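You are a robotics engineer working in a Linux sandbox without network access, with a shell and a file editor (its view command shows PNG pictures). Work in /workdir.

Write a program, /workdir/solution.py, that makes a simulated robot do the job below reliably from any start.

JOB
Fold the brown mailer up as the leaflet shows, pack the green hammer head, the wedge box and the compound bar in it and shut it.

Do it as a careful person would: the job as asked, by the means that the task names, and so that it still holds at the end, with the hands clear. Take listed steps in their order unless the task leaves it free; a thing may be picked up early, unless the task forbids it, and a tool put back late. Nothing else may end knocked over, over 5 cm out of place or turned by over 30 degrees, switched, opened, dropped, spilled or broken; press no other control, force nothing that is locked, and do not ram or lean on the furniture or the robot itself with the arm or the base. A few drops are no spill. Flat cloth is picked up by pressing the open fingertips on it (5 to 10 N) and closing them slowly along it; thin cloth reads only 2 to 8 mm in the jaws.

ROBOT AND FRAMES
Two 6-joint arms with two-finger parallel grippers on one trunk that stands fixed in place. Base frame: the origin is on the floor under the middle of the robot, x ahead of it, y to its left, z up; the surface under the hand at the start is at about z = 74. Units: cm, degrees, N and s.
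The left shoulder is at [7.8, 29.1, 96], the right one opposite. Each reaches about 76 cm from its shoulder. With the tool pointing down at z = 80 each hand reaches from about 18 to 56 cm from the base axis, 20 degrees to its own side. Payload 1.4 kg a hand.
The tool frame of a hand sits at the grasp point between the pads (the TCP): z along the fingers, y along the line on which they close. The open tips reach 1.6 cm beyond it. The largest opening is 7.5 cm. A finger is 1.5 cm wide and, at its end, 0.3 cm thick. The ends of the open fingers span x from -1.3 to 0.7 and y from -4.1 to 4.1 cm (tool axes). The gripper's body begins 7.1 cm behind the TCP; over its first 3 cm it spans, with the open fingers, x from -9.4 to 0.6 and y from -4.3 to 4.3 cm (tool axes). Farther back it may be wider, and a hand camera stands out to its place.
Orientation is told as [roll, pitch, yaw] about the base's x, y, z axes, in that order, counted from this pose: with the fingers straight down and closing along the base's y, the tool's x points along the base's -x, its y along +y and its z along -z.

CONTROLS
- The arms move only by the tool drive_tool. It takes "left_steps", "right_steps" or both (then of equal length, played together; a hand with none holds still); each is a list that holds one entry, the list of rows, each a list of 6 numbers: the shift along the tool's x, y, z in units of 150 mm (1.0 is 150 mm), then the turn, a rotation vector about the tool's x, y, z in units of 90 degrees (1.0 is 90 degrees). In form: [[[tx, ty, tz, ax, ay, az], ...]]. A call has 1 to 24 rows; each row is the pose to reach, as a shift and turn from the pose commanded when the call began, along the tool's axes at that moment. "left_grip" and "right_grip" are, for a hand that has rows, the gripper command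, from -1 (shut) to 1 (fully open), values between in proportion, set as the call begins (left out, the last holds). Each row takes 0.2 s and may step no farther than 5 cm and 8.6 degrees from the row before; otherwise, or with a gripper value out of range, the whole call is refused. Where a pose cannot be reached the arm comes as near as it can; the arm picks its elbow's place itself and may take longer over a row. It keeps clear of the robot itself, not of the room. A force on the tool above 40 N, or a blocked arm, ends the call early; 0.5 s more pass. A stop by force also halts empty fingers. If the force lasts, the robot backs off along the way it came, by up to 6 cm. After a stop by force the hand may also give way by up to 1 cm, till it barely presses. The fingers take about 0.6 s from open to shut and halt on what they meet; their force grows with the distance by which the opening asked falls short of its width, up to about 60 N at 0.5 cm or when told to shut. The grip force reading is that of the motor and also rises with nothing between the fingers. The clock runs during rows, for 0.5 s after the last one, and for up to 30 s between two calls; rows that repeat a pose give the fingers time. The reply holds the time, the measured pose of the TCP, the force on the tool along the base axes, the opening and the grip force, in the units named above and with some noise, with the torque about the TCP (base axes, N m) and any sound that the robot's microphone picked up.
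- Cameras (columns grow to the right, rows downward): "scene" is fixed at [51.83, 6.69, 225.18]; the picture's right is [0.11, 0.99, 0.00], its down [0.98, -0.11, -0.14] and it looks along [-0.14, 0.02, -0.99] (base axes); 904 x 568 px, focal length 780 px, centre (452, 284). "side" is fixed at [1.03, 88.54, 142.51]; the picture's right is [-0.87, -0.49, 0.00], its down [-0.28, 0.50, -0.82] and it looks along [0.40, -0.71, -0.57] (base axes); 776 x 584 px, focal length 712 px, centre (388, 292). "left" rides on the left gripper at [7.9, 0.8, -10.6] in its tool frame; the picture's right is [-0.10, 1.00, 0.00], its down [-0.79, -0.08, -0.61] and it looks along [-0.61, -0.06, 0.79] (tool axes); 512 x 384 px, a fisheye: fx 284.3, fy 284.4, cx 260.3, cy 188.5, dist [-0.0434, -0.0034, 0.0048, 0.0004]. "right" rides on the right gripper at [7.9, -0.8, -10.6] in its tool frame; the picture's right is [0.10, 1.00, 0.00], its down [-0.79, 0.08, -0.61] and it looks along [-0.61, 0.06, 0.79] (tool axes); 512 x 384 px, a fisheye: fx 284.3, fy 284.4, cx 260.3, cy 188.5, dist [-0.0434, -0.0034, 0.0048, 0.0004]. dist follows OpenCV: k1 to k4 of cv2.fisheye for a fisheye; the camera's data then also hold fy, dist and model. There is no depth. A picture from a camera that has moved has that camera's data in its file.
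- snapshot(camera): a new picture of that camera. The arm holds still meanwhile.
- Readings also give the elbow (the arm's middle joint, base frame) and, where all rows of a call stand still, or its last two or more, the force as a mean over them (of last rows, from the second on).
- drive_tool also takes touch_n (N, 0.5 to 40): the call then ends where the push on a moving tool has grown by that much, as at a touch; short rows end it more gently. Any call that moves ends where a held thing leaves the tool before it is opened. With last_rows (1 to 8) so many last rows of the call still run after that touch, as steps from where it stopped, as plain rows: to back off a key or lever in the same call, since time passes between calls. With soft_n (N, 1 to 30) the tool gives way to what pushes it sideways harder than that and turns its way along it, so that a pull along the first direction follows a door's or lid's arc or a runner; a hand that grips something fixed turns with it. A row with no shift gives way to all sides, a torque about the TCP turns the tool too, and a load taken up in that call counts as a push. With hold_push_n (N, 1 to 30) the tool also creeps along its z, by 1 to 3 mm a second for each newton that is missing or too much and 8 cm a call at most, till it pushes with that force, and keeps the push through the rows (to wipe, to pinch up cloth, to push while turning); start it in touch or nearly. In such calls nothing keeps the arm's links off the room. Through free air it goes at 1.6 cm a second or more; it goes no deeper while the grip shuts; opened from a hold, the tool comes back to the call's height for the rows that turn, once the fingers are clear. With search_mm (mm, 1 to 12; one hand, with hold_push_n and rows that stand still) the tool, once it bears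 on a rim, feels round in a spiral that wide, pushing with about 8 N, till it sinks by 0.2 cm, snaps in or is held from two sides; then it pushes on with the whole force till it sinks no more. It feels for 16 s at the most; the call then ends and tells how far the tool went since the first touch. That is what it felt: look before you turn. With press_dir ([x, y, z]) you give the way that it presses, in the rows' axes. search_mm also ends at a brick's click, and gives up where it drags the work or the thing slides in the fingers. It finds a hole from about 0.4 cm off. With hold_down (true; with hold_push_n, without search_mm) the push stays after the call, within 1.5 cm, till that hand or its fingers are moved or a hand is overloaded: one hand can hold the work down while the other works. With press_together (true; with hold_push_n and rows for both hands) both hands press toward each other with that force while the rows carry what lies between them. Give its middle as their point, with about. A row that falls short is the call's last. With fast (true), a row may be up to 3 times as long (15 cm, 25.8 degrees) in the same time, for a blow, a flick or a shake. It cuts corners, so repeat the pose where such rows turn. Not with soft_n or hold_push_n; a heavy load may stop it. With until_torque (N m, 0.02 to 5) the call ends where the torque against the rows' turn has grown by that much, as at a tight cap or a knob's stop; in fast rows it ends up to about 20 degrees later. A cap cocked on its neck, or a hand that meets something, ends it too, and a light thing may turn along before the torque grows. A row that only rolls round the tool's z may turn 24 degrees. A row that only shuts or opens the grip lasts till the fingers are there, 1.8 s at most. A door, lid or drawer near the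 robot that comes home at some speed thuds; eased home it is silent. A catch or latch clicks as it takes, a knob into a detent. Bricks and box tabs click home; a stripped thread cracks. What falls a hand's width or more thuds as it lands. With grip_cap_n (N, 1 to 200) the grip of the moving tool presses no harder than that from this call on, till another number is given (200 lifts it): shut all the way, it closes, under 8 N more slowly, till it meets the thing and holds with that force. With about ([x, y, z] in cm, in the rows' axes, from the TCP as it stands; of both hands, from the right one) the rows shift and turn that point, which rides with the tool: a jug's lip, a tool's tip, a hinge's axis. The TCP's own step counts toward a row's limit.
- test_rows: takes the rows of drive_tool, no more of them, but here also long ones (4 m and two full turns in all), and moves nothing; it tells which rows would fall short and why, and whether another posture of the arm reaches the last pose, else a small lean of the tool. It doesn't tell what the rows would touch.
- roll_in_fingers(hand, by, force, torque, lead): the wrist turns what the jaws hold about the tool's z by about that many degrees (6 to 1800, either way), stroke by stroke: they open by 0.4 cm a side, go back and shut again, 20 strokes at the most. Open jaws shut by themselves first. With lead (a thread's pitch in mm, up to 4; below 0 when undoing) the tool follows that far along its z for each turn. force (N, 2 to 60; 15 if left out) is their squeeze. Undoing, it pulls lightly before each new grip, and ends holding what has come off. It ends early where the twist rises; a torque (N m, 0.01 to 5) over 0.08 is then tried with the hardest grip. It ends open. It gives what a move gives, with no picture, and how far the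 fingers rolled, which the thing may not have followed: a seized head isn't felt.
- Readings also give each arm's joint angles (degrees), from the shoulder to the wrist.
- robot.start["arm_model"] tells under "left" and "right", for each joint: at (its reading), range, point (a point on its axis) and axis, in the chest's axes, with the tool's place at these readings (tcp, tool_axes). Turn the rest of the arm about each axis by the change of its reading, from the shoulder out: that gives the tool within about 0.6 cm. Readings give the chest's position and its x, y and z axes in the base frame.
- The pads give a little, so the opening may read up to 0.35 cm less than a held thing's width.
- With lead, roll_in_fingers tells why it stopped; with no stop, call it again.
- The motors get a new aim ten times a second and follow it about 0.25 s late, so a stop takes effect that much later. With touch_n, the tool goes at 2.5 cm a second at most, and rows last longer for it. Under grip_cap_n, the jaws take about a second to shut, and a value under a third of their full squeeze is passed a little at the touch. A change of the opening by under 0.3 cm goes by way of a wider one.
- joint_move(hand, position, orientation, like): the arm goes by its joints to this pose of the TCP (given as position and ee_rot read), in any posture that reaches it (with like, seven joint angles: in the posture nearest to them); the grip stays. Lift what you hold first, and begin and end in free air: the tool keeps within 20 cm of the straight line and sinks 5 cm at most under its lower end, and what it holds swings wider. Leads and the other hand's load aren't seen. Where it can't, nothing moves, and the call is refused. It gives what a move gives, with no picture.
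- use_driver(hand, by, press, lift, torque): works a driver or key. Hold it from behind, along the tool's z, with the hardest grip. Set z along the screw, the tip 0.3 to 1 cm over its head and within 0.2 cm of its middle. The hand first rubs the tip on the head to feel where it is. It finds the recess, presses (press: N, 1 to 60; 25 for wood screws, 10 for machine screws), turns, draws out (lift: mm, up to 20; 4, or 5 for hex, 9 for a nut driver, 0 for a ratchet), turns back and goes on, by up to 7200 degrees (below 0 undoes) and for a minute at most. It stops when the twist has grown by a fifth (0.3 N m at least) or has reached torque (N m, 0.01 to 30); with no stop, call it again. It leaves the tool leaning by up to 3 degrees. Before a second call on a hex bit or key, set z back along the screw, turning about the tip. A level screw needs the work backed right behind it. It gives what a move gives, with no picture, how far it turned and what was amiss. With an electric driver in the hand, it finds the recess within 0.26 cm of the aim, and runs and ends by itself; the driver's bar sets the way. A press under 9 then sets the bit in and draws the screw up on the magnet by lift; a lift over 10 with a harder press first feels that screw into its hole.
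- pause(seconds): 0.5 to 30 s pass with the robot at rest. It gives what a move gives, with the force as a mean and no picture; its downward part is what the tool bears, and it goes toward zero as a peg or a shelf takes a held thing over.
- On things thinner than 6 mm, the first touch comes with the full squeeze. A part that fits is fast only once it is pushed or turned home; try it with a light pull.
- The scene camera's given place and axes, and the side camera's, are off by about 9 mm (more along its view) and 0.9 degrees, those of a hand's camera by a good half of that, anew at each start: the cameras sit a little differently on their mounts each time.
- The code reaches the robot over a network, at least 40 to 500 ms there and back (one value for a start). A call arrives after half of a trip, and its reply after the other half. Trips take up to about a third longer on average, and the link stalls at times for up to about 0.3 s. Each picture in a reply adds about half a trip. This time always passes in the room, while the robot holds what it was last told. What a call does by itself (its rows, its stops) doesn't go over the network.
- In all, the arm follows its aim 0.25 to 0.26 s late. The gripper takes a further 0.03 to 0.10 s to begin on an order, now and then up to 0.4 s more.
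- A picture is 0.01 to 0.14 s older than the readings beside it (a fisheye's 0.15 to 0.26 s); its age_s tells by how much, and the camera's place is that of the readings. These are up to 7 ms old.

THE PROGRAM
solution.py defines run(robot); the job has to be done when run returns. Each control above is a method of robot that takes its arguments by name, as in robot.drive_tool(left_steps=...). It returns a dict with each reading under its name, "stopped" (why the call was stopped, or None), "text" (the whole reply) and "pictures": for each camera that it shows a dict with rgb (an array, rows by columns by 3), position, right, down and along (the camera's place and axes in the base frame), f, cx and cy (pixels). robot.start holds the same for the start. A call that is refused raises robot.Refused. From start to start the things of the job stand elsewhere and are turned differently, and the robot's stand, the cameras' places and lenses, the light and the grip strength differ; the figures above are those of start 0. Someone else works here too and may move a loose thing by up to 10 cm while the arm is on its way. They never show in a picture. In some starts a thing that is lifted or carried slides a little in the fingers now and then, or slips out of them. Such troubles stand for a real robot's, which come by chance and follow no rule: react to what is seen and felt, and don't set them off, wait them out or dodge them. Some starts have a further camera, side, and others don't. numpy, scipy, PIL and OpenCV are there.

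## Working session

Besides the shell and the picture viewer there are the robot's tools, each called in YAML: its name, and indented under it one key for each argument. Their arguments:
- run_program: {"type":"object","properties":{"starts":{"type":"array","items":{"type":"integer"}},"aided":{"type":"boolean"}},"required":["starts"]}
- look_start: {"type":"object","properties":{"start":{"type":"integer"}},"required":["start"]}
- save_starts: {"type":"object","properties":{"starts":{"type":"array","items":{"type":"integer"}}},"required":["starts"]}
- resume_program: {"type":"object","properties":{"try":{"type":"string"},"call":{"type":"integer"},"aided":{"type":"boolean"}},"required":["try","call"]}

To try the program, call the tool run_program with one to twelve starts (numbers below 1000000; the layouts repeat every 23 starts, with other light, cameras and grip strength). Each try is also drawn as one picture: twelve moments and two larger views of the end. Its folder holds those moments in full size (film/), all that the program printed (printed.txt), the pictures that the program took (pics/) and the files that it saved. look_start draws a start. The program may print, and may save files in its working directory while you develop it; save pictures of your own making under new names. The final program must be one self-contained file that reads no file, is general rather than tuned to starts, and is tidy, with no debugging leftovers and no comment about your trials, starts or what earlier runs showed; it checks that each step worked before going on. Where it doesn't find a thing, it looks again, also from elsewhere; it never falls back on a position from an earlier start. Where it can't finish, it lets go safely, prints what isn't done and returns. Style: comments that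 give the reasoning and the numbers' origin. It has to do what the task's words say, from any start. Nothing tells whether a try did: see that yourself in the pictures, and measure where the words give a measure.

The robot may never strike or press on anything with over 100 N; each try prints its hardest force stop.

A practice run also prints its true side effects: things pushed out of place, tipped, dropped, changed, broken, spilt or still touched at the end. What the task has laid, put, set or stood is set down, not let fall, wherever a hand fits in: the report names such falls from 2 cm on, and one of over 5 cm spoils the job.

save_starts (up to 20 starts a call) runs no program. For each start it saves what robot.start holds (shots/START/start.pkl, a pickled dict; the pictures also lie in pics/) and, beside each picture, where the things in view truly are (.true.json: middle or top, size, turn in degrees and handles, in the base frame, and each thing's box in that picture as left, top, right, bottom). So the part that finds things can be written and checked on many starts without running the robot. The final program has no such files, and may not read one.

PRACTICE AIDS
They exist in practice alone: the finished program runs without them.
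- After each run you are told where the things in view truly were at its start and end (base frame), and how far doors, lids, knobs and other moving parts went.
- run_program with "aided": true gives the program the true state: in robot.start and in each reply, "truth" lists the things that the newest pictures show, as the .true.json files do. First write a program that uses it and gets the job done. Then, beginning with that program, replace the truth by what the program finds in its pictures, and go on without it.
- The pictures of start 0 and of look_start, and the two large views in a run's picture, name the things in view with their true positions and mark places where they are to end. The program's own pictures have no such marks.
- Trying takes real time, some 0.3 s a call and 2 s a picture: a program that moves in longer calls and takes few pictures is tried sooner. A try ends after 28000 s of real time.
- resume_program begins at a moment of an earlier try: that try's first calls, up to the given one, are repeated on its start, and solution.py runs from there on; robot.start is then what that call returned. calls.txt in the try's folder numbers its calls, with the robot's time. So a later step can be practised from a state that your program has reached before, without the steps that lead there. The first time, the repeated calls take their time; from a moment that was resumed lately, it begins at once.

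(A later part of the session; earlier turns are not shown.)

run_program:
  starts: [600,601,602,603,604,605,606,607,608,609,610,611]

```text
start 600: the program ran to its end; ended at 753 s after 702 calls; force stops 0; side effects: none; picture: runs/105_start600/film.png
truly, at the start (base frame, cm): brown mailer middle [44.7, 27.4, 74.1], turned 124.0 degrees; green hammer head middle [39.2, 56.4, 75.1], turned 12.0 degrees; brown mailer inside top [44.3, 27.2, 74.3], turned 124.0 degrees; wedge box middle [36.9, -20.6, 74.9], turned -179.0 degrees; compound bar middle [56.5, -10.0, 74.9], turned 89.0 degrees; brown mailer right back ear middle [29.8, 32.8, 74.1], turned to 0.0 degrees (shut 90.0, open 0.0); brown mailer right lid wing middle [22.4, 26.6, 74.1], turned to 0.0 degrees (shut 90.0, open 0.0); brown mailer back wall middle [36.7, 22.1, 74.1], turned to -0.0 degrees (shut 90.0, open 0.0); brown mailer lid middle [29.0, 16.9, 74.1], turned to -0.0 degrees (shut 90.0, open 0.0); brown mailer right outer wall middle [37.0, 38.8, 74.1], turned to 0.0 degrees (shut 90.0, open 0.0); brown mailer right wall top middle [35.0, 41.8, 74.1], turned to 0.0 degrees (shut 90.0, open 0.0); brown mailer tuck flap middle [21.5, 11.9, 74.1], turned to -0.0 degrees (shut 90.0, open 0.0); brown mailer right inner wall middle [33.0, 44.8, 74.1], turned to 0.0 degrees (shut 90.0, open 0.0); brown mailer left lid wing middle [35.5, 7.1, 74.1], turned to 0.0 degrees (shut 90.0, open 0.0); brown mailer left back ear middle [44.0, 11.6, 74.1], turned to 0.0 degrees (shut 90.0, open 0.0); brown mailer right front ear middle [45.3, 43.2, 74.1], turned to -0.0 degrees (shut 90.0, open 0.0)
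truly, at the end (base frame, cm): brown mailer middle [39.6, 0.1, 74.1], turned -89.0 degrees; brown mailer right wall top middle [39.8, -9.9, 80.9], turned to 81.8 degrees (shut 90.0, open 0.0); brown mailer left wall top middle [39.4, 10.1, 80.9], turned to 81.7 degrees (shut 90.0, open 0.0); brown mailer right front ear middle [36.2, -10.0, 77.6], turned to 89.5 degrees (shut 90.0, open 0.0); brown mailer right outer wall middle [39.8, -10.3, 77.5], turned to 89.6 degrees (shut 90.0, open 0.0); brown mailer right inner wall middle [39.8, -9.6, 77.6], turned to 97.5 degrees (shut 90.0, open 0.0); brown mailer left front ear middle [35.8, 10.0, 77.6], turned to 89.5 degrees (shut 90.0, open 0.0); brown mailer left outer wall middle [39.4, 10.4, 77.5], turned to 89.6 degrees (shut 90.0, open 0.0); brown mailer left inner wall middle [39.4, 9.7, 77.6], turned to 97.6 degrees (shut 90.0, open 0.0); brown mailer lid middle [39.6, 0.1, 80.6], turned to 91.1 degrees (shut 90.0, open 0.0); brown mailer front wall middle [33.2, -0.1, 77.5], turned to 86.0 degrees (shut 90.0, open 0.0); brown mailer tuck flap middle [33.7, 0.0, 77.4], turned to 88.5 degrees (shut 90.0, open 0.0); brown mailer back wall middle [45.7, 0.2, 77.5], turned to 91.1 degrees (shut 90.0, open 0.0)
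truly, parts that move: brown mailer right back ear turns from 90 (shut) to 0 (open) degrees: 0 at the start, -7.7 to 143.8 on the way, 89.6 at the end; brown mailer right lid wing turns from 90 (shut) to 0 (open) degrees: 0 at the start, 0 to 171.1 on the way, 93.1 at the end; brown mailer back wall turns from 90 (shut) to 0 (open) degrees: -0 at the start, -0.1 to 140.4 on the way, 91.1 at the end; brown mailer lid turns from 90 (shut) to 0 (open) degrees: -0 at the start, -1.9 to 91.1 on the way, 91.1 at the end; brown mailer right outer wall turns from 90 (shut) to 0 (open) degrees: 0 at the start, 0 to 90.4 on the way, 89.6 at the end; brown mailer right wall top turns from 90 (shut) to 0 (open) degrees: 0 at the start, -0.1 to 100.2 on the way, 81.8 at the end; brown mailer tuck flap turns from 90 (shut) to 0 (open) degrees: -0 at the start, -0 to 111 on the way, 88.5 at the end; brown mailer right inner wall turns from 90 (shut) to 0 (open) degrees: 0 at the start, 0 to 100.2 on the way, 97.5 at the end
Trouble with the step 'clear the wedge box away': the fingers closed to 0.0 cm on the wedge box.
The mailer is folded, packed and shut.

start 601: the program ran to its end; ended at 788 s after 662 calls; force stops 0; side effects: none; picture: runs/105_start601/film.png
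truly, at the start (base frame, cm): brown mailer middle [33.0, 6.6, 74.1], turned -100.0 degrees; green hammer head middle [24.3, 43.4, 75.1], turned -19.0 degrees; brown mailer inside top [33.4, 6.5, 74.3], turned -100.0 degrees; wedge box middle [27.6, -23.9, 74.9], turned 25.0 degrees; compound bar middle [45.8, -16.4, 74.9], turned 21.0 degrees; brown mailer right outer wall middle [30.5, -6.9, 74.1], turned to 0.0 degrees (shut 90.0, open 0.0); brown mailer right wall top middle [29.8, -10.5, 74.1], turned to 0.0 degrees (shut 90.0, open 0.0); brown mailer right inner wall middle [29.2, -14.1, 74.1], turned to 0.0 degrees (shut 90.0, open 0.0); brown mailer right back ear middle [39.9, -7.6, 74.1], turned to 0.0 degrees (shut 90.0, open 0.0); brown mailer right front ear middle [21.5, -4.3, 74.1], turned to -0.0 degrees (shut 90.0, open 0.0); brown mailer back wall middle [42.3, 4.9, 74.1], turned to -0.0 degrees (shut 90.0, open 0.0); brown mailer left front ear middle [26.1, 20.8, 74.1], turned to -0.0 degrees (shut 90.0, open 0.0); brown mailer left outer wall middle [35.5, 20.1, 74.1], turned to 0.0 degrees (shut 90.0, open 0.0); brown mailer front wall middle [23.7, 8.3, 74.1], turned to 0.0 degrees (shut 90.0, open 0.0); brown mailer right lid wing middle [49.5, -8.3, 74.1], turned to 0.0 degrees (shut 90.0, open 0.0); brown mailer left wall top middle [36.1, 23.7, 74.1], turned to 0.0 degrees (shut 90.0, open 0.0)
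truly, at the end (base frame, cm): brown mailer right wall top middle [37.6, -10.9, 80.9], turned to 82.5 degrees (shut 90.0, open 0.0); brown mailer left wall top middle [38.2, 9.2, 80.9], turned to 81.0 degrees (shut 90.0, open 0.0); brown mailer right outer wall middle [37.6, -11.2, 77.5], turned to 89.6 degrees (shut 90.0, open 0.0); brown mailer right front ear middle [34.0, -10.7, 77.5], turned to 89.5 degrees (shut 90.0, open 0.0); brown mailer right inner wall middle [37.6, -10.5, 77.6], turned to 96.8 degrees (shut 90.0, open 0.0); brown mailer right lid wing middle [37.7, -9.9, 78.1], turned to 93.6 degrees (shut 90.0, open 0.0); brown mailer left front ear middle [34.6, 9.3, 77.5], turned to 89.5 degrees (shut 90.0, open 0.0); brown mailer left outer wall middle [38.2, 9.5, 77.5], turned to 89.7 degrees (shut 90.0, open 0.0); brown mailer left inner wall middle [38.2, 8.8, 77.7], turned to 98.3 degrees (shut 90.0, open 0.0); brown mailer lid middle [37.9, -0.8, 80.6], turned to 91.1 degrees (shut 90.0, open 0.0); brown mailer front wall middle [31.6, -0.7, 77.5], turned to 86.6 degrees (shut 90.0, open 0.0); brown mailer tuck flap middle [32.0, -0.7, 77.4], turned to 88.4 degrees (shut 90.0, open 0.0); brown mailer back wall middle [44.0, -1.0, 77.5], turned to 91.1 degrees (shut 90.0, open 0.0)
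truly, parts that move: brown mailer right outer wall turns from 90 (shut) to 0 (open) degrees: 0 at the start, 0 to 90.4 on the way, 89.6 at the end; brown mailer right wall top turns from 90 (shut) to 0 (open) degrees: 0 at the start, -0.1 to 100.3 on the way, 82.5 at the end; brown mailer right inner wall turns from 90 (shut) to 0 (open) degrees: 0 at the start, 0 to 103.8 on the way, 96.8 at the end; brown mailer right back ear turns from 90 (shut) to 0 (open) degrees: 0 at the start, -11.7 to 142.7 on the way, 89.6 at the end; brown mailer right front ear turns from 90 (shut) to 0 (open) degrees: -0 at the start, -4 to 152.5 on the way, 89.5 at the end; brown mailer back wall turns from 90 (shut) to 0 (open) degrees: -0 at the start, -0.1 to 142.5 on the way, 91.1 at the end; brown mailer left front ear turns from 90 (shut) to 0 (open) degrees: -0 at the start, -4 to 151.3 on the way, 89.5 at the end; brown mailer left outer wall turns from 90 (shut) to 0 (open) degrees: 0 at the start, -0.1 to 90.4 on the way, 89.7 at the end
The mailer is folded, packed and shut.

start 602: the program ran to its end; ended at 709 s after 668 calls; force stops 0; side effects: none; picture: runs/105_start602/film.png
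truly, at the start (base frame, cm): brown mailer middle [25.6, -7.2, 74.1], turned -104.0 degrees; green hammer head middle [42.4, 20.8, 75.1], turned -36.0 degrees; brown mailer inside top [26.0, -7.3, 74.3], turned -104.0 degrees; wedge box middle [30.0, -42.2, 74.9], turned 130.0 degrees; compound bar middle [48.1, -35.9, 74.9], turned -30.0 degrees; brown mailer left outer wall middle [29.0, 6.0, 74.1], turned to 0.0 degrees (shut 90.0, open 0.0); brown mailer left wall top middle [29.9, 9.6, 74.1], turned to 0.0 degrees (shut 90.0, open 0.0); brown mailer right back ear middle [31.6, -21.9, 74.1], turned to 0.0 degrees (shut 90.0, open 0.0); brown mailer right inner wall middle [20.4, -27.6, 74.1], turned to 0.0 degrees (shut 90.0, open 0.0); brown mailer right wall top middle [21.3, -24.1, 74.1], turned to 0.0 degrees (shut 90.0, open 0.0); brown mailer left front ear middle [19.7, 7.4, 74.1], turned to -0.0 degrees (shut 90.0, open 0.0); brown mailer right outer wall middle [22.2, -20.5, 74.1], turned to 0.0 degrees (shut 90.0, open 0.0); brown mailer left inner wall middle [30.8, 13.1, 74.1], turned to 0.0 degrees (shut 90.0, open 0.0); brown mailer left back ear middle [37.8, 2.8, 74.1], turned to 0.0 degrees (shut 90.0, open 0.0); brown mailer front wall middle [16.4, -4.9, 74.1], turned to 0.0 degrees (shut 90.0, open 0.0); brown mailer right lid wing middle [41.1, -23.2, 74.1], turned to 0.0 degrees (shut 90.0, open 0.0)
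truly, at the end (base frame, cm): brown mailer right wall top middle [39.1, -10.6, 80.9], turned to 81.6 degrees (shut 90.0, open 0.0); brown mailer left wall top middle [38.8, 9.4, 80.9], turned to 81.1 degrees (shut 90.0, open 0.0); brown mailer right front ear middle [35.5, -10.6, 77.5], turned to 89.5 degrees (shut 90.0, open 0.0); brown mailer right outer wall middle [39.1, -10.9, 77.5], turned to 89.6 degrees (shut 90.0, open 0.0); brown mailer right inner wall middle [39.1, -10.2, 77.6], turned to 97.7 degrees (shut 90.0, open 0.0); brown mailer right lid wing middle [39.1, -9.7, 78.1], turned to 90.5 degrees (shut 90.0, open 0.0); brown mailer left front ear middle [35.2, 9.4, 77.5], turned to 89.5 degrees (shut 90.0, open 0.0); brown mailer left outer wall middle [38.8, 9.8, 77.5], turned to 89.7 degrees (shut 90.0, open 0.0); brown mailer left inner wall middle [38.8, 9.1, 77.7], turned to 98.2 degrees (shut 90.0, open 0.0); brown mailer lid middle [39.0, -0.6, 80.6], turned to 91.1 degrees (shut 90.0, open 0.0); brown mailer front wall middle [32.6, -0.6, 77.5], turned to 86.5 degrees (shut 90.0, open 0.0); brown mailer tuck flap middle [33.0, -0.6, 77.4], turned to 88.5 degrees (shut 90.0, open 0.0); brown mailer back wall middle [45.0, -0.5, 77.5], turned to 91.1 degrees (shut 90.0, open 0.0); leaflet middle [70.5, 28.1, 87.3], turned -89.0 degrees
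truly, parts that move: brown mailer left outer wall turns from 90 (shut) to 0 (open) degrees: 0 at the start, -0.1 to 90.4 on the way, 89.7 at the end; brown mailer left wall top turns from 90 (shut) to 0 (open) degrees: 0 at the start, -0.1 to 94.5 on the way, 81.1 at the end; brown mailer right back ear turns from 90 (shut) to 0 (open) degrees: 0 at the start, -8.3 to 142.3 on the way, 89.6 at the end; brown mailer right inner wall turns from 90 (shut) to 0 (open) degrees: 0 at the start, 0 to 104.9 on the way, 97.7 at the end; brown mailer right wall top turns from 90 (shut) to 0 (open) degrees: 0 at the start, -0.1 to 99.1 on the way, 81.6 at the end; brown mailer left front ear turns from 90 (shut) to 0 (open) degrees: -0 at the start, -3.7 to 152.3 on the way, 89.5 at the end; brown mailer right outer wall turns from 90 (shut) to 0 (open) degrees: 0 at the start, 0 to 90.4 on the way, 89.6 at the end; brown mailer left inner wall turns from 90 (shut) to 0 (open) degrees: 0 at the start, 0 to 104.8 on the way, 98.2 at the end
The mailer is folded, packed and shut.

start 603: the program ran to its end; ended at 978 s after 679 calls; force stops 0; side effects: none; picture: runs/105_start603/film.png
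truly, at the start (base frame, cm): brown mailer middle [45.3, 14.6, 74.1], turned -117.0 degrees; green hammer head middle [33.3, 42.4, 75.1], turned 31.0 degrees; brown mailer inside top [45.7, 14.4, 74.3], turned -117.0 degrees; wedge box middle [43.5, -29.6, 74.9], turned 119.0 degrees; compound bar middle [45.0, -20.7, 74.9], turned -12.0 degrees; brown mailer front wall middle [36.9, 18.9, 74.1], turned to 0.0 degrees (shut 90.0, open 0.0); brown mailer right inner wall middle [35.8, -4.2, 74.1], turned to 0.0 degrees (shut 90.0, open 0.0); brown mailer right wall top middle [37.5, -0.9, 74.1], turned to 0.0 degrees (shut 90.0, open 0.0); brown mailer right front ear middle [31.2, 7.5, 74.1], turned to -0.0 degrees (shut 90.0, open 0.0); brown mailer left front ear middle [42.7, 30.2, 74.1], turned to -0.0 degrees (shut 90.0, open 0.0); brown mailer right outer wall middle [39.1, 2.4, 74.1], turned to 0.0 degrees (shut 90.0, open 0.0); brown mailer left outer wall middle [51.5, 26.8, 74.1], turned to 0.0 degrees (shut 90.0, open 0.0); brown mailer left wall top middle [53.2, 30.1, 74.1], turned to 0.0 degrees (shut 90.0, open 0.0); brown mailer back wall middle [53.8, 10.3, 74.1], turned to -0.0 degrees (shut 90.0, open 0.0); brown mailer right back ear middle [47.9, -1.0, 74.1], turned to 0.0 degrees (shut 90.0, open 0.0); brown mailer left inner wall middle [54.8, 33.3, 74.1], turned to 0.0 degrees (shut 90.0, open 0.0)
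truly, at the end (base frame, cm): brown mailer middle [37.7, -1.7, 74.1], turned -91.0 degrees; brown mailer right wall top middle [37.5, -11.7, 80.9], turned to 82.4 degrees (shut 90.0, open 0.0); brown mailer left wall top middle [37.8, 8.3, 80.9], turned to 81.8 degrees (shut 90.0, open 0.0); brown mailer right front ear middle [33.9, -11.7, 77.5], turned to 89.5 degrees (shut 90.0, open 0.0); brown mailer right outer wall middle [37.5, -12.1, 77.5], turned to 89.6 degrees (shut 90.0, open 0.0); brown mailer right inner wall middle [37.5, -11.3, 77.6], turned to 97.0 degrees (shut 90.0, open 0.0); brown mailer left front ear middle [34.3, 8.4, 77.5], turned to 89.5 degrees (shut 90.0, open 0.0); brown mailer left outer wall middle [37.8, 8.6, 77.5], turned to 89.6 degrees (shut 90.0, open 0.0); brown mailer left inner wall middle [37.8, 7.9, 77.6], turned to 97.5 degrees (shut 90.0, open 0.0); brown mailer lid middle [37.7, -1.7, 80.6], turned to 91.1 degrees (shut 90.0, open 0.0); brown mailer front wall middle [31.3, -1.6, 77.5], turned to 86.7 degrees (shut 90.0, open 0.0); brown mailer tuck flap middle [31.8, -1.6, 77.4], turned to 88.5 degrees (shut 90.0, open 0.0); brown mailer back wall middle [43.7, -1.8, 77.5], turned to 91.1 degrees (shut 90.0, open 0.0)
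truly, parts that move: brown mailer front wall turns from 90 (shut) to 0 (open) degrees: 0 at the start, 0 to 139.5 on the way, 86.7 at the end; brown mailer right inner wall turns from 90 (shut) to 0 (open) degrees: 0 at the start, -0.1 to 102.1 on the way, 97 at the end; brown mailer right wall top turns from 90 (shut) to 0 (open) degrees: 0 at the start, -0.1 to 100 on the way, 82.4 at the end; brown mailer right front ear turns from 90 (shut) to 0 (open) degrees: -0 at the start, -3.8 to 148.8 on the way, 89.5 at the end; brown mailer left front ear turns from 90 (shut) to 0 (open) degrees: -0 at the start, -3.8 to 151.5 on the way, 89.5 at the end; brown mailer right outer wall turns from 90 (shut) to 0 (open) degrees: 0 at the start, -0.1 to 90.4 on the way, 89.6 at the end; brown mailer left outer wall turns from 90 (shut) to 0 (open) degrees: 0 at the start, -0.1 to 90.4 on the way, 89.6 at the end; brown mailer left wall top turns from 90 (shut) to 0 (open) degrees: 0 at the start, -0.1 to 98.3 on the way, 81.8 at the end
Trouble with the step 'clear the wedge box away': stopped in row 11 (right hand): the held thing left the tool; the commanded pose is now the measured one.
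Trouble with the step 'clear the compound bar away': the fingers closed to 0.0 cm on the compound bar.
The mailer is folded, packed and shut.

start 604: the program ran to its end; ended at 752 s after 681 calls; force stops 1, the hardest at 40 N; side effects: none; picture: runs/105_start604/film.png
truly, at the start (base frame, cm): brown mailer middle [41.8, -0.3, 74.1], turned -93.0 degrees; green hammer head middle [30.8, 34.7, 75.1], turned -45.0 degrees; brown mailer inside top [42.2, -0.3, 74.3], turned -93.0 degrees; wedge box middle [40.8, -37.6, 74.9], turned 99.0 degrees; compound bar middle [51.2, -18.5, 74.9], turned -165.0 degrees; brown mailer right front ear middle [31.8, -12.6, 74.1], turned to -0.0 degrees (shut 90.0, open 0.0); brown mailer left front ear middle [33.0, 12.8, 74.1], turned to -0.0 degrees (shut 90.0, open 0.0); brown mailer right outer wall middle [41.2, -14.0, 74.1], turned to 0.0 degrees (shut 90.0, open 0.0); brown mailer right wall top middle [41.0, -17.7, 74.1], turned to 0.0 degrees (shut 90.0, open 0.0); brown mailer right inner wall middle [40.8, -21.3, 74.1], turned to 0.0 degrees (shut 90.0, open 0.0); brown mailer front wall middle [32.3, 0.1, 74.1], turned to 0.0 degrees (shut 90.0, open 0.0); brown mailer left outer wall middle [42.4, 13.4, 74.1], turned to 0.0 degrees (shut 90.0, open 0.0); brown mailer left wall top middle [42.6, 17.0, 74.1], turned to 0.0 degrees (shut 90.0, open 0.0); brown mailer left inner wall middle [42.7, 20.7, 74.1], turned to 0.0 degrees (shut 90.0, open 0.0); brown mailer right back ear middle [50.6, -13.5, 74.1], turned to -0.0 degrees (shut 90.0, open 0.0); brown mailer left back ear middle [51.7, 12.0, 74.1], turned to 0.0 degrees (shut 90.0, open 0.0)
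truly, at the end (base frame, cm): brown mailer right wall top middle [37.9, -10.8, 80.9], turned to 81.9 degrees (shut 90.0, open 0.0); brown mailer left wall top middle [38.2, 9.3, 80.9], turned to 81.0 degrees (shut 90.0, open 0.0); brown mailer right front ear middle [34.3, -10.7, 77.5], turned to 89.5 degrees (shut 90.0, open 0.0); brown mailer right outer wall middle [37.9, -11.1, 77.5], turned to 89.6 degrees (shut 90.0, open 0.0); brown mailer right inner wall middle [37.9, -10.4, 77.6], turned to 97.4 degrees (shut 90.0, open 0.0); brown mailer left front ear middle [34.6, 9.3, 77.5], turned to 89.5 degrees (shut 90.0, open 0.0); brown mailer left outer wall middle [38.2, 9.6, 77.5], turned to 89.7 degrees (shut 90.0, open 0.0); brown mailer left inner wall middle [38.2, 8.9, 77.7], turned to 98.3 degrees (shut 90.0, open 0.0); brown mailer left lid wing middle [38.2, 8.3, 78.1], turned to 92.5 degrees (shut 90.0, open 0.0); brown mailer lid middle [38.1, -0.7, 80.6], turned to 91.1 degrees (shut 90.0, open 0.0); brown mailer front wall middle [31.7, -0.6, 77.5], turned to 86.3 degrees (shut 90.0, open 0.0); brown mailer tuck flap middle [32.1, -0.6, 77.4], turned to 88.5 degrees (shut 90.0, open 0.0); brown mailer back wall middle [44.1, -0.8, 77.5], turned to 91.1 degrees (shut 90.0, open 0.0); leaflet middle [72.3, 42.9, 87.3], turned -104.0 degrees
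truly, parts that move: brown mailer right front ear turns from 90 (shut) to 0 (open) degrees: -0 at the start, -4.4 to 151.9 on the way, 89.5 at the end; brown mailer left front ear turns from 90 (shut) to 0 (open) degrees: -0 at the start, -4.4 to 149.7 on the way, 89.5 at the end; brown mailer right outer wall turns from 90 (shut) to 0 (open) degrees: 0 at the start, -0.1 to 90.4 on the way, 89.6 at the end; brown mailer right wall top turns from 90 (shut) to 0 (open) degrees: 0 at the start, -0.1 to 97.9 on the way, 81.9 at the end; brown mailer right inner wall turns from 90 (shut) to 0 (open) degrees: 0 at the start, 0 to 100.8 on the way, 97.4 at the end; brown mailer front wall turns from 90 (shut) to 0 (open) degrees: 0 at the start, 0 to 139.9 on the way, 86.3 at the end; brown mailer left outer wall turns from 90 (shut) to 0 (open) degrees: 0 at the start, -0.1 to 90.4 on the way, 89.7 at the end; brown mailer left wall top turns from 90 (shut) to 0 (open) degrees: 0 at the start, -0.2 to 95.6 on the way, 81 at the end
Trouble with the step 'clear the green hammer head away': the fingers closed to 0.0 cm on the green hammer head.
The mailer is folded, packed and shut.

start 605: the program ran to its end; ended at 691 s after 657 calls; force stops 0; side effects: none; picture: runs/105_start605/film.png
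truly, at the start (base frame, cm): brown mailer middle [34.9, 0.9, 74.1], turned -90.0 degrees; green hammer head middle [40.5, 47.3, 75.1], turned -118.0 degrees; brown mailer inside top [35.3, 0.9, 74.3], turned -90.0 degrees; wedge box middle [23.8, -25.0, 74.9], turned 45.0 degrees; compound bar middle [46.6, -31.4, 74.9], turned 21.0 degrees; brown mailer left front ear middle [25.6, 13.6, 74.1], turned to -0.0 degrees (shut 90.0, open 0.0); brown mailer right outer wall middle [34.9, -12.8, 74.1], turned to 0.0 degrees (shut 90.0, open 0.0); brown mailer left outer wall middle [34.9, 14.6, 74.1], turned to 0.0 degrees (shut 90.0, open 0.0); brown mailer right wall top middle [34.9, -16.5, 74.1], turned to 0.0 degrees (shut 90.0, open 0.0); brown mailer right front ear middle [25.5, -11.9, 74.1], turned to -0.0 degrees (shut 90.0, open 0.0); brown mailer left wall top middle [34.9, 18.2, 74.1], turned to 0.0 degrees (shut 90.0, open 0.0); brown mailer right inner wall middle [34.9, -20.2, 74.1], turned to 0.0 degrees (shut 90.0, open 0.0); brown mailer left inner wall middle [34.9, 21.9, 74.1], turned to 0.0 degrees (shut 90.0, open 0.0); brown mailer right back ear middle [44.3, -11.9, 74.1], turned to 0.0 degrees (shut 90.0, open 0.0); brown mailer front wall middle [25.4, 0.9, 74.1], turned to 0.0 degrees (shut 90.0, open 0.0); brown mailer left back ear middle [44.3, 13.6, 74.1], turned to 0.0 degrees (shut 90.0, open 0.0)
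truly, at the end (base frame, cm): brown mailer right wall top middle [37.9, -11.2, 80.9], turned to 81.2 degrees (shut 90.0, open 0.0); brown mailer left wall top middle [38.0, 8.8, 80.9], turned to 81.7 degrees (shut 90.0, open 0.0); brown mailer right front ear middle [34.3, -11.2, 77.5], turned to 89.5 degrees (shut 90.0, open 0.0); brown mailer right outer wall middle [37.9, -11.6, 77.5], turned to 89.7 degrees (shut 90.0, open 0.0); brown mailer right inner wall middle [37.9, -10.9, 77.7], turned to 98.2 degrees (shut 90.0, open 0.0); brown mailer left front ear middle [34.4, 8.8, 77.5], turned to 89.5 degrees (shut 90.0, open 0.0); brown mailer left outer wall middle [38.0, 9.1, 77.5], turned to 89.6 degrees (shut 90.0, open 0.0); brown mailer left inner wall middle [38.0, 8.4, 77.6], turned to 97.6 degrees (shut 90.0, open 0.0); brown mailer lid middle [38.0, -1.2, 80.6], turned to 91.1 degrees (shut 90.0, open 0.0); brown mailer front wall middle [31.6, -1.2, 77.5], turned to 86.5 degrees (shut 90.0, open 0.0); brown mailer tuck flap middle [32.1, -1.2, 77.4], turned to 88.5 degrees (shut 90.0, open 0.0); brown mailer back wall middle [44.0, -1.3, 77.5], turned to 91.1 degrees (shut 90.0, open 0.0); leaflet middle [69.3, 48.2, 87.3], turned -95.0 degrees
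truly, parts that move: brown mailer left front ear turns from 90 (shut) to 0 (open) degrees: -0 at the start, -4 to 149.7 on the way, 89.5 at the end; brown mailer right outer wall turns from 90 (shut) to 0 (open) degrees: 0 at the start, 0 to 90.4 on the way, 89.7 at the end; brown mailer left outer wall turns from 90 (shut) to 0 (open) degrees: 0 at the start, -0.1 to 90.4 on the way, 89.6 at the end; brown mailer right wall top turns from 90 (shut) to 0 (open) degrees: 0 at the start, -0.1 to 99.2 on the way, 81.2 at the end; brown mailer right front ear turns from 90 (shut) to 0 (open) degrees: -0 at the start, -3.9 to 149.9 on the way, 89.5 at the end; brown mailer left wall top turns from 90 (shut) to 0 (open) degrees: 0 at the start, -0.1 to 97.5 on the way, 81.7 at the end; brown mailer right inner wall turns from 90 (shut) to 0 (open) degrees: 0 at the start, 0 to 107.9 on the way, 98.2 at the end; brown mailer left inner wall turns from 90 (shut) to 0 (open) degrees: 0 at the start, 0 to 102.7 on the way, 97.6 at the end
The mailer is folded, packed and shut.

start 606: the program ran to its end; ended at 872 s after 686 calls; force stops 0; side effects: none; picture: runs/105_start606/film.png
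truly, at the start (base frame, cm): brown mailer middle [42.8, 3.6, 74.1], turned -136.0 degrees; green hammer head middle [56.0, 27.2, 75.1], turned 154.0 degrees; brown mailer inside top [43.1, 3.3, 74.3], turned -136.0 degrees; wedge box middle [30.7, -32.1, 74.9], turned 45.0 degrees; compound bar middle [49.9, -27.4, 74.9], turned 1.0 degrees; brown mailer front wall middle [36.2, 10.4, 74.1], turned to 0.0 degrees (shut 90.0, open 0.0); brown mailer right front ear middle [27.1, 1.4, 74.1], turned to -0.0 degrees (shut 90.0, open 0.0); brown mailer right back ear middle [40.2, -12.0, 74.1], turned to 0.0 degrees (shut 90.0, open 0.0); brown mailer right inner wall middle [27.7, -11.0, 74.1], turned to 0.0 degrees (shut 90.0, open 0.0); brown mailer right wall top middle [30.3, -8.5, 74.1], turned to 0.0 degrees (shut 90.0, open 0.0); brown mailer right lid wing middle [47.6, -18.1, 74.1], turned to 0.0 degrees (shut 90.0, open 0.0); brown mailer right outer wall middle [33.0, -5.9, 74.1], turned to 0.0 degrees (shut 90.0, open 0.0); brown mailer left front ear middle [45.4, 19.2, 74.1], turned to -0.0 degrees (shut 90.0, open 0.0); brown mailer left outer wall middle [52.6, 13.2, 74.1], turned to 0.0 degrees (shut 90.0, open 0.0); brown mailer back wall middle [49.4, -3.2, 74.1], turned to -0.0 degrees (shut 90.0, open 0.0); brown mailer left wall top middle [55.3, 15.7, 74.1], turned to 0.0 degrees (shut 90.0, open 0.0)
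truly, at the end (base frame, cm): brown mailer right wall top middle [40.1, -10.1, 80.9], turned to 81.7 degrees (shut 90.0, open 0.0); brown mailer left wall top middle [38.9, 9.9, 80.9], turned to 81.6 degrees (shut 90.0, open 0.0); brown mailer right front ear middle [36.5, -10.3, 77.5], turned to 89.5 degrees (shut 90.0, open 0.0); brown mailer right outer wall middle [40.1, -10.4, 77.5], turned to 89.6 degrees (shut 90.0, open 0.0); brown mailer left outer wall middle [38.9, 10.2, 77.5], turned to 89.6 degrees (shut 90.0, open 0.0); brown mailer left front ear middle [35.3, 9.7, 77.5], turned to 89.5 degrees (shut 90.0, open 0.0); brown mailer right inner wall middle [40.1, -9.7, 77.6], turned to 97.6 degrees (shut 90.0, open 0.0); brown mailer left inner wall middle [38.9, 9.5, 77.7], turned to 97.8 degrees (shut 90.0, open 0.0); brown mailer right lid wing middle [40.1, -9.1, 78.1], turned to 92.9 degrees (shut 90.0, open 0.0); brown mailer lid middle [39.5, -0.1, 80.6], turned to 91.1 degrees (shut 90.0, open 0.0); brown mailer front wall middle [33.1, -0.5, 77.5], turned to 86.5 degrees (shut 90.0, open 0.0); brown mailer tuck flap middle [33.6, -0.4, 77.4], turned to 88.5 degrees (shut 90.0, open 0.0); brown mailer back wall middle [45.6, 0.3, 77.5], turned to 91.1 degrees (shut 90.0, open 0.0); leaflet middle [75.0, 44.2, 87.3], turned -80.0 degrees
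truly, parts that move: brown mailer front wall turns from 90 (shut) to 0 (open) degrees: 0 at the start, 0 to 139.6 on the way, 86.5 at the end; brown mailer right front ear turns from 90 (shut) to 0 (open) degrees: -0 at the start, -3.9 to 149.9 on the way, 89.5 at the end; brown mailer right back ear turns from 90 (shut) to 0 (open) degrees: 0 at the start, -6.9 to 140.2 on the way, 89.5 at the end; brown mailer right inner wall turns from 90 (shut) to 0 (open) degrees: 0 at the start, 0 to 107.2 on the way, 97.6 at the end; brown mailer right wall top turns from 90 (shut) to 0 (open) degrees: 0 at the start, -0.1 to 100 on the way, 81.7 at the end; brown mailer right lid wing turns from 90 (shut) to 0 (open) degrees: 0 at the start, -0.3 to 172 on the way, 92.9 at the end; brown mailer right outer wall turns from 90 (shut) to 0 (open) degrees: 0 at the start, -0.1 to 90.4 on the way, 89.6 at the end; brown mailer left front ear turns from 90 (shut) to 0 (open) degrees: -0 at the start, -3.9 to 149 on the way, 89.5 at the end
The mailer is folded, packed and shut.

start 607: the program ran to its end; ended at 914 s after 667 calls; force stops 0; side effects: none; picture: runs/105_start607/film.png
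truly, at the start (base frame, cm): brown mailer middle [47.6, 5.2, 74.1], turned 4.0 degrees; green hammer head middle [49.3, 45.9, 75.1], turned -5.0 degrees; brown mailer inside top [47.6, 5.6, 74.3], turned 4.0 degrees; wedge box middle [44.2, -36.3, 74.9], turned 147.0 degrees; compound bar middle [34.7, -33.2, 74.9], turned 22.0 degrees; brown mailer left back ear middle [34.3, 13.7, 74.1], turned to 0.0 degrees (shut 90.0, open 0.0); brown mailer left wall top middle [30.3, 4.1, 74.1], turned to 0.0 degrees (shut 90.0, open 0.0); brown mailer left outer wall middle [33.9, 4.3, 74.1], turned to 0.0 degrees (shut 90.0, open 0.0); brown mailer left inner wall middle [26.6, 3.8, 74.1], turned to 0.0 degrees (shut 90.0, open 0.0); brown mailer left lid wing middle [34.6, 23.3, 74.1], turned to 0.0 degrees (shut 90.0, open 0.0); brown mailer left front ear middle [35.5, -5.0, 74.1], turned to -0.0 degrees (shut 90.0, open 0.0); brown mailer back wall middle [47.0, 14.7, 74.1], turned to -0.0 degrees (shut 90.0, open 0.0); brown mailer lid middle [46.3, 24.0, 74.1], turned to -0.0 degrees (shut 90.0, open 0.0); brown mailer front wall middle [48.3, -4.2, 74.1], turned to 0.0 degrees (shut 90.0, open 0.0); brown mailer tuck flap middle [45.7, 33.0, 74.1], turned to -0.0 degrees (shut 90.0, open 0.0); brown mailer right back ear middle [59.7, 15.5, 74.1], turned to 0.0 degrees (shut 90.0, open 0.0)
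truly, at the end (base frame, cm): brown mailer middle [38.4, -0.9, 74.1], turned -90.0 degrees; brown mailer right wall top middle [38.5, -10.9, 80.9], turned to 81.8 degrees (shut 90.0, open 0.0); brown mailer left wall top middle [38.4, 9.1, 80.9], turned to 82.0 degrees (shut 90.0, open 0.0); brown mailer right front ear middle [34.9, -10.9, 77.5], turned to 89.5 degrees (shut 90.0, open 0.0); brown mailer right outer wall middle [38.5, -11.2, 77.5], turned to 89.6 degrees (shut 90.0, open 0.0); brown mailer right inner wall middle [38.5, -10.5, 77.6], turned to 97.5 degrees (shut 90.0, open 0.0); brown mailer right lid wing middle [38.5, -10.0, 78.1], turned to 91.8 degrees (shut 90.0, open 0.0); brown mailer left front ear middle [34.8, 9.1, 77.5], turned to 89.5 degrees (shut 90.0, open 0.0); brown mailer left outer wall middle [38.4, 9.5, 77.5], turned to 89.6 degrees (shut 90.0, open 0.0); brown mailer left inner wall middle [38.4, 8.7, 77.6], turned to 97.4 degrees (shut 90.0, open 0.0); brown mailer lid middle [38.5, -0.9, 80.6], turned to 91.1 degrees (shut 90.0, open 0.0); brown mailer front wall middle [32.1, -0.9, 77.5], turned to 86.5 degrees (shut 90.0, open 0.0); brown mailer tuck flap middle [32.5, -0.9, 77.4], turned to 88.5 degrees (shut 90.0, open 0.0); brown mailer back wall middle [44.5, -0.9, 77.5], turned to 91.1 degrees (shut 90.0, open 0.0)
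truly, parts that move: brown mailer left back ear turns from 90 (shut) to 0 (open) degrees: 0 at the start, -10.2 to 143.7 on the way, 89.6 at the end; brown mailer left wall top turns from 90 (shut) to 0 (open) degrees: 0 at the start, -0.1 to 97.6 on the way, 82 at the end; brown mailer left outer wall turns from 90 (shut) to 0 (open) degrees: 0 at the start, -0.1 to 90.4 on the way, 89.6 at the end; brown mailer left inner wall turns from 90 (shut) to 0 (open) degrees: 0 at the start, 0 to 102 on the way, 97.4 at the end; brown mailer left lid wing turns from 90 (shut) to 0 (open) degrees: 0 at the start, 0 to 172 on the way, 93.3 at the end; brown mailer left front ear turns from 90 (shut) to 0 (open) degrees: -0 at the start, -4 to 149.3 on the way, 89.5 at the end; brown mailer back wall turns from 90 (shut) to 0 (open) degrees: -0 at the start, -0.1 to 141.8 on the way, 91.1 at the end; brown mailer lid turns from 90 (shut) to 0 (open) degrees: -0 at the start, -2.2 to 91.1 on the way, 91.1 at the end
The mailer is folded, packed and shut.

start 608: the program ran to its end; ended at 886 s after 681 calls; force stops 0; side effects: none; picture: runs/105_start608/film.png
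truly, at the start (base frame, cm): brown mailer middle [45.4, -4.0, 74.1], turned -86.0 degrees; green hammer head middle [52.4, 30.5, 75.1], turned -176.0 degrees; brown mailer inside top [45.8, -4.0, 74.3], turned -86.0 degrees; wedge box middle [43.5, -36.4, 74.9], turned -125.0 degrees; compound bar middle [70.1, -34.7, 74.9], turned -15.0 degrees; brown mailer left front ear middle [35.1, 8.0, 74.1], turned to -0.0 degrees (shut 90.0, open 0.0); brown mailer left outer wall middle [44.4, 9.6, 74.1], turned to 0.0 degrees (shut 90.0, open 0.0); brown mailer left wall top middle [44.1, 13.3, 74.1], turned to 0.0 degrees (shut 90.0, open 0.0); brown mailer left inner wall middle [43.9, 16.9, 74.1], turned to 0.0 degrees (shut 90.0, open 0.0); brown mailer front wall middle [36.0, -4.7, 74.1], turned to 0.0 degrees (shut 90.0, open 0.0); brown mailer left back ear middle [53.8, 9.4, 74.1], turned to 0.0 degrees (shut 90.0, open 0.0); brown mailer back wall middle [54.9, -3.3, 74.1], turned to -0.0 degrees (shut 90.0, open 0.0); brown mailer right front ear middle [37.0, -17.4, 74.1], turned to -0.0 degrees (shut 90.0, open 0.0); brown mailer right outer wall middle [46.5, -17.7, 74.1], turned to 0.0 degrees (shut 90.0, open 0.0); brown mailer left lid wing middle [63.4, 9.1, 74.1], turned to 0.0 degrees (shut 90.0, open 0.0); brown mailer right wall top middle [46.7, -21.4, 74.1], turned to 0.0 degrees (shut 90.0, open 0.0)
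truly, at the end (base frame, cm): brown mailer middle [37.7, -1.5, 74.1], turned -90.0 degrees; brown mailer inside top [38.1, -1.5, 74.3], turned -90.0 degrees; brown mailer right wall top middle [37.7, -11.5, 80.9], turned to 82.0 degrees (shut 90.0, open 0.0); brown mailer left wall top middle [37.8, 8.6, 80.9], turned to 81.1 degrees (shut 90.0, open 0.0); brown mailer right front ear middle [34.1, -11.4, 77.5], turned to 89.5 degrees (shut 90.0, open 0.0); brown mailer right outer wall middle [37.7, -11.8, 77.5], turned to 89.6 degrees (shut 90.0, open 0.0); brown mailer right inner wall middle [37.7, -11.1, 77.6], turned to 97.3 degrees (shut 90.0, open 0.0); brown mailer right lid wing middle [37.7, -10.6, 78.1], turned to 91.6 degrees (shut 90.0, open 0.0); brown mailer left front ear middle [34.2, 8.6, 77.5], turned to 89.5 degrees (shut 90.0, open 0.0); brown mailer left outer wall middle [37.8, 8.9, 77.5], turned to 89.7 degrees (shut 90.0, open 0.0); brown mailer right back ear middle [41.0, -11.5, 77.3], turned to 89.6 degrees (shut 90.0, open 0.0); brown mailer left inner wall middle [37.8, 8.2, 77.7], turned to 98.2 degrees (shut 90.0, open 0.0); brown mailer left back ear middle [41.1, 8.5, 77.3], turned to 89.6 degrees (shut 90.0, open 0.0); brown mailer lid middle [37.8, -1.5, 80.6], turned to 91.1 degrees (shut 90.0, open 0.0); brown mailer front wall middle [31.4, -1.4, 77.5], turned to 86.3 degrees (shut 90.0, open 0.0); brown mailer tuck flap middle [31.8, -1.4, 77.4], turned to 88.5 degrees (shut 90.0, open 0.0)
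truly, parts that move: brown mailer left front ear turns from 90 (shut) to 0 (open) degrees: -0 at the start, -3.9 to 150.1 on the way, 89.5 at the end; brown mailer left outer wall turns from 90 (shut) to 0 (open) degrees: 0 at the start, -0.1 to 90.4 on the way, 89.7 at the end; brown mailer left wall top turns from 90 (shut) to 0 (open) degrees: 0 at the start, -0.1 to 98.1 on the way, 81.1 at the end; brown mailer left inner wall turns from 90 (shut) to 0 (open) degrees: 0 at the start, 0 to 101.8 on the way, 98.2 at the end; brown mailer front wall turns from 90 (shut) to 0 (open) degrees: 0 at the start, 0 to 139.8 on the way, 86.3 at the end; brown mailer left back ear turns from 90 (shut) to 0 (open) degrees: 0 at the start, -10 to 144.1 on the way, 89.6 at the end; brown mailer back wall turns from 90 (shut) to 0 (open) degrees: -0 at the start, -0.1 to 141.6 on the way, 91.1 at the end; brown mailer right front ear turns from 90 (shut) to 0 (open) degrees: -0 at the start, -3.9 to 150.7 on the way, 89.5 at the end
Trouble with the step 'clear the compound bar away': stopped in row 10 (right hand): the held thing left the tool; the commanded pose is now the measured one.
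The mailer is folded, packed and shut.

start 609: the program ran to its end; ended at 719 s after 668 calls; force stops 0; side effects: none; picture: runs/105_start609/film.png
truly, at the start (base frame, cm): brown mailer middle [40.1, -2.9, 74.1], turned -60.0 degrees; green hammer head middle [54.1, 44.7, 75.1], turned -176.0 degrees; brown mailer inside top [40.4, -2.7, 74.3], turned -60.0 degrees; wedge box middle [33.2, -22.1, 74.9], turned -35.0 degrees; compound bar middle [62.1, -19.1, 74.9], turned 109.0 degrees; brown mailer right front ear middle [38.4, -18.6, 74.1], turned to -0.0 degrees (shut 90.0, open 0.0); brown mailer front wall middle [31.9, -7.7, 74.1], turned to 0.0 degrees (shut 90.0, open 0.0); brown mailer left wall top middle [31.4, 12.1, 74.1], turned to 0.0 degrees (shut 90.0, open 0.0); brown mailer left inner wall middle [29.5, 15.3, 74.1], turned to 0.0 degrees (shut 90.0, open 0.0); brown mailer right outer wall middle [47.0, -14.8, 74.1], turned to 0.0 degrees (shut 90.0, open 0.0); brown mailer left outer wall middle [33.2, 8.9, 74.1], turned to 0.0 degrees (shut 90.0, open 0.0); brown mailer right wall top middle [48.8, -17.9, 74.1], turned to 0.0 degrees (shut 90.0, open 0.0); brown mailer right inner wall middle [50.6, -21.1, 74.1], turned to 0.0 degrees (shut 90.0, open 0.0); brown mailer left back ear middle [41.8, 12.8, 74.1], turned to 0.0 degrees (shut 90.0, open 0.0); brown mailer left front ear middle [25.6, 3.4, 74.1], turned to -0.0 degrees (shut 90.0, open 0.0); brown mailer right back ear middle [54.6, -9.2, 74.1], turned to 0.0 degrees (shut 90.0, open 0.0)
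truly, at the end (base frame, cm): brown mailer middle [38.1, -0.3, 74.1], turned -89.0 degrees; brown mailer right wall top middle [38.2, -10.3, 80.9], turned to 82.2 degrees (shut 90.0, open 0.0); brown mailer left wall top middle [38.0, 9.7, 80.9], turned to 81.8 degrees (shut 90.0, open 0.0); brown mailer right front ear middle [34.6, -10.4, 77.5], turned to 89.5 degrees (shut 90.0, open 0.0); brown mailer right outer wall middle [38.2, -10.7, 77.5], turned to 89.6 degrees (shut 90.0, open 0.0); brown mailer left front ear middle [34.4, 9.7, 77.5], turned to 89.5 degrees (shut 90.0, open 0.0); brown mailer right inner wall middle [38.2, -10.0, 77.6], turned to 97.1 degrees (shut 90.0, open 0.0); brown mailer right lid wing middle [38.2, -9.5, 78.1], turned to 89.6 degrees (shut 90.0, open 0.0); brown mailer left outer wall middle [38.0, 10.0, 77.5], turned to 89.6 degrees (shut 90.0, open 0.0); brown mailer left inner wall middle [38.0, 9.3, 77.6], turned to 97.6 degrees (shut 90.0, open 0.0); brown mailer lid middle [38.1, -0.3, 80.6], turned to 91.1 degrees (shut 90.0, open 0.0); brown mailer front wall middle [31.7, -0.4, 77.5], turned to 86.3 degrees (shut 90.0, open 0.0); brown mailer tuck flap middle [32.2, -0.4, 77.4], turned to 88.5 degrees (shut 90.0, open 0.0); brown mailer back wall middle [44.2, -0.3, 77.5], turned to 91.1 degrees (shut 90.0, open 0.0)
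truly, parts that move: brown mailer right front ear turns from 90 (shut) to 0 (open) degrees: -0 at the start, -3.7 to 149.8 on the way, 89.5 at the end; brown mailer front wall turns from 90 (shut) to 0 (open) degrees: 0 at the start, 0 to 139.3 on the way, 86.3 at the end; brown mailer left wall top turns from 90 (shut) to 0 (open) degrees: 0 at the start, 0 to 97.9 on the way, 81.8 at the end; brown mailer left inner wall turns from 90 (shut) to 0 (open) degrees: 0 at the start, 0 to 106.7 on the way, 97.6 at the end; brown mailer right outer wall turns from 90 (shut) to 0 (open) degrees: 0 at the start, 0 to 90.4 on the way, 89.6 at the end; brown mailer left outer wall turns from 90 (shut) to 0 (open) degrees: 0 at the start, -0.1 to 90.4 on the way, 89.6 at the end; brown mailer right wall top turns from 90 (shut) to 0 (open) degrees: 0 at the start, -0.1 to 99.2 on the way, 82.2 at the end; brown mailer right inner wall turns from 90 (shut) to 0 (open) degrees: 0 at the start, 0 to 101 on the way, 97.1 at the end
Trouble with the step 'pack the compound bar': the fingers closed to 0.02 cm on the compound bar.
The mailer is folded, packed and shut.

start 610: the program ran to its end; ended at 766 s after 687 calls; force stops 0; side effects: none; picture: runs/105_start610/film.png
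truly, at the start (base frame, cm): brown mailer middle [36.8, 13.2, 74.1], turned 79.0 degrees; green hammer head middle [41.1, 40.8, 75.1], turned -73.0 degrees; brown mailer inside top [36.4, 13.3, 74.3], turned 79.0 degrees; wedge box middle [52.0, -25.3, 74.9], turned 179.0 degrees; compound bar middle [39.1, -31.3, 74.9], turned 20.0 degrees; brown mailer left inner wall middle [32.7, -7.4, 74.1], turned to 0.0 degrees (shut 90.0, open 0.0); brown mailer back wall middle [27.4, 15.0, 74.1], turned to -0.0 degrees (shut 90.0, open 0.0); brown mailer left wall top middle [33.4, -3.9, 74.1], turned to 0.0 degrees (shut 90.0, open 0.0); brown mailer left back ear middle [25.1, 2.5, 74.1], turned to 0.0 degrees (shut 90.0, open 0.0); brown mailer left outer wall middle [34.1, -0.2, 74.1], turned to 0.0 degrees (shut 90.0, open 0.0); brown mailer lid middle [18.3, 16.8, 74.1], turned to -0.0 degrees (shut 90.0, open 0.0); brown mailer right back ear middle [30.0, 27.5, 74.1], turned to 0.0 degrees (shut 90.0, open 0.0); brown mailer right lid wing middle [20.4, 28.3, 74.1], turned to 0.0 degrees (shut 90.0, open 0.0); brown mailer left lid wing middle [15.9, 5.4, 74.1], turned to 0.0 degrees (shut 90.0, open 0.0); brown mailer right outer wall middle [39.4, 26.7, 74.1], turned to 0.0 degrees (shut 90.0, open 0.0); brown mailer left front ear middle [43.5, -1.1, 74.1], turned to -0.0 degrees (shut 90.0, open 0.0)
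truly, at the end (base frame, cm): brown mailer right wall top middle [38.5, -10.4, 80.9], turned to 81.4 degrees (shut 90.0, open 0.0); brown mailer left wall top middle [38.4, 9.7, 80.9], turned to 81.8 degrees (shut 90.0, open 0.0); brown mailer right front ear middle [34.9, -10.4, 77.5], turned to 89.5 degrees (shut 90.0, open 0.0); brown mailer right outer wall middle [38.5, -10.7, 77.5], turned to 89.6 degrees (shut 90.0, open 0.0); brown mailer right inner wall middle [38.5, -10.0, 77.7], turned to 97.9 degrees (shut 90.0, open 0.0); brown mailer left front ear middle [34.8, 9.7, 77.5], turned to 89.5 degrees (shut 90.0, open 0.0); brown mailer left outer wall middle [38.4, 10.0, 77.5], turned to 89.6 degrees (shut 90.0, open 0.0); brown mailer left inner wall middle [38.4, 9.3, 77.6], turned to 97.6 degrees (shut 90.0, open 0.0); brown mailer left lid wing middle [38.4, 8.9, 78.1], turned to 89.8 degrees (shut 90.0, open 0.0); brown mailer lid middle [38.5, -0.3, 80.6], turned to 91.1 degrees (shut 90.0, open 0.0); brown mailer front wall middle [32.1, -0.4, 77.5], turned to 86.4 degrees (shut 90.0, open 0.0); brown mailer tuck flap middle [32.5, -0.4, 77.4], turned to 88.5 degrees (shut 90.0, open 0.0); brown mailer back wall middle [44.5, -0.3, 77.5], turned to 91.1 degrees (shut 90.0, open 0.0); leaflet middle [74.9, 42.8, 87.3], turned -82.0 degrees
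truly, parts that move: brown mailer left inner wall turns from 90 (shut) to 0 (open) degrees: 0 at the start, 0 to 106.6 on the way, 97.6 at the end; brown mailer back wall turns from 90 (shut) to 0 (open) degrees: -0 at the start, -0.1 to 140.5 on the way, 91.1 at the end; brown mailer left wall top turns from 90 (shut) to 0 (open) degrees: 0 at the start, -0.1 to 96.5 on the way, 81.8 at the end; brown mailer left back ear turns from 90 (shut) to 0 (open) degrees: 0 at the start, -7.9 to 144 on the way, 89.6 at the end; brown mailer left outer wall turns from 90 (shut) to 0 (open) degrees: 0 at the start, -0.1 to 90.4 on the way, 89.6 at the end; brown mailer lid turns from 90 (shut) to 0 (open) degrees: -0 at the start, -2.1 to 91.1 on the way, 91.1 at the end; brown mailer right back ear turns from 90 (shut) to 0 (open) degrees: 0 at the start, -7.8 to 142.2 on the way, 89.6 at the end; brown mailer right lid wing turns from 90 (shut) to 0 (open) degrees: 0 at the start, 0 to 172 on the way, 92.2 at the end
The mailer is folded, packed and shut.

start 611: the program ran to its end; ended at 723 s after 641 calls; force stops 0; side effects: none; picture: runs/105_start611/film.png
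truly, at the start (base frame, cm): brown mailer middle [38.8, -6.9, 74.1], turned -86.0 degrees; green hammer head middle [44.2, 27.2, 75.1], turned -168.0 degrees; brown mailer inside top [39.2, -6.9, 74.3], turned -86.0 degrees; wedge box middle [50.4, -40.8, 74.9], turned 160.0 degrees; compound bar middle [60.4, -31.4, 74.9], turned -178.0 degrees; brown mailer left front ear middle [28.6, 5.2, 74.1], turned to -0.0 degrees (shut 90.0, open 0.0); brown mailer right inner wall middle [40.1, -27.9, 74.1], turned to 0.0 degrees (shut 90.0, open 0.0); brown mailer right wall top middle [39.9, -24.3, 74.1], turned to 0.0 degrees (shut 90.0, open 0.0); brown mailer right outer wall middle [39.6, -20.6, 74.1], turned to 0.0 degrees (shut 90.0, open 0.0); brown mailer right front ear middle [30.2, -20.3, 74.1], turned to -0.0 degrees (shut 90.0, open 0.0); brown mailer front wall middle [29.3, -7.5, 74.1], turned to 0.0 degrees (shut 90.0, open 0.0); brown mailer left outer wall middle [37.9, 6.7, 74.1], turned to 0.0 degrees (shut 90.0, open 0.0); brown mailer left wall top middle [37.7, 10.4, 74.1], turned to 0.0 degrees (shut 90.0, open 0.0); brown mailer left inner wall middle [37.5, 14.0, 74.1], turned to 0.0 degrees (shut 90.0, open 0.0); brown mailer right back ear middle [48.9, -19.1, 74.1], turned to 0.0 degrees (shut 90.0, open 0.0); brown mailer left back ear middle [47.3, 6.4, 74.1], turned to 0.0 degrees (shut 90.0, open 0.0)
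truly, at the end (base frame, cm): brown mailer right wall top middle [36.4, -10.6, 80.9], turned to 82.2 degrees (shut 90.0, open 0.0); brown mailer left wall top middle [36.8, 9.4, 80.9], turned to 81.4 degrees (shut 90.0, open 0.0); brown mailer right outer wall middle [36.4, -10.9, 77.5], turned to 89.6 degrees (shut 90.0, open 0.0); brown mailer right front ear middle [32.8, -10.5, 77.5], turned to 89.5 degrees (shut 90.0, open 0.0); brown mailer right inner wall middle [36.4, -10.2, 77.6], turned to 97.1 degrees (shut 90.0, open 0.0); brown mailer left front ear middle [33.3, 9.5, 77.5], turned to 89.5 degrees (shut 90.0, open 0.0); brown mailer left outer wall middle [36.9, 9.7, 77.5], turned to 89.6 degrees (shut 90.0, open 0.0); brown mailer left inner wall middle [36.8, 9.0, 77.7], turned to 97.9 degrees (shut 90.0, open 0.0); brown mailer left lid wing middle [36.9, 8.6, 78.1], turned to 90.4 degrees (shut 90.0, open 0.0); brown mailer lid middle [36.6, -0.6, 80.6], turned to 91.1 degrees (shut 90.0, open 0.0); brown mailer front wall middle [30.3, -0.5, 77.5], turned to 86.8 degrees (shut 90.0, open 0.0); brown mailer tuck flap middle [30.7, -0.5, 77.4], turned to 88.5 degrees (shut 90.0, open 0.0); brown mailer back wall middle [42.7, -0.7, 77.5], turned to 91.1 degrees (shut 90.0, open 0.0)
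truly, parts that move: brown mailer left front ear turns from 90 (shut) to 0 (open) degrees: -0 at the start, -4 to 152.8 on the way, 89.5 at the end; brown mailer right inner wall turns from 90 (shut) to 0 (open) degrees: 0 at the start, 0 to 101.7 on the way, 97.1 at the end; brown mailer right wall top turns from 90 (shut) to 0 (open) degrees: 0 at the start, -0.1 to 100.4 on the way, 82.2 at the end; brown mailer right outer wall turns from 90 (shut) to 0 (open) degrees: 0 at the start, -0.1 to 90.4 on the way, 89.6 at the end; brown mailer right front ear turns from 90 (shut) to 0 (open) degrees: -0 at the start, -4 to 149.8 on the way, 89.5 at the end; brown mailer front wall turns from 90 (shut) to 0 (open) degrees: 0 at the start, 0 to 139.9 on the way, 86.8 at the end; brown mailer left outer wall turns from 90 (shut) to 0 (open) degrees: 0 at the start, -0.1 to 90.4 on the way, 89.6 at the end; brown mailer left wall top turns from 90 (shut) to 0 (open) degrees: 0 at the start, -0.1 to 95.9 on the way, 81.4 at the end
The mailer is folded, packed and shut.
```

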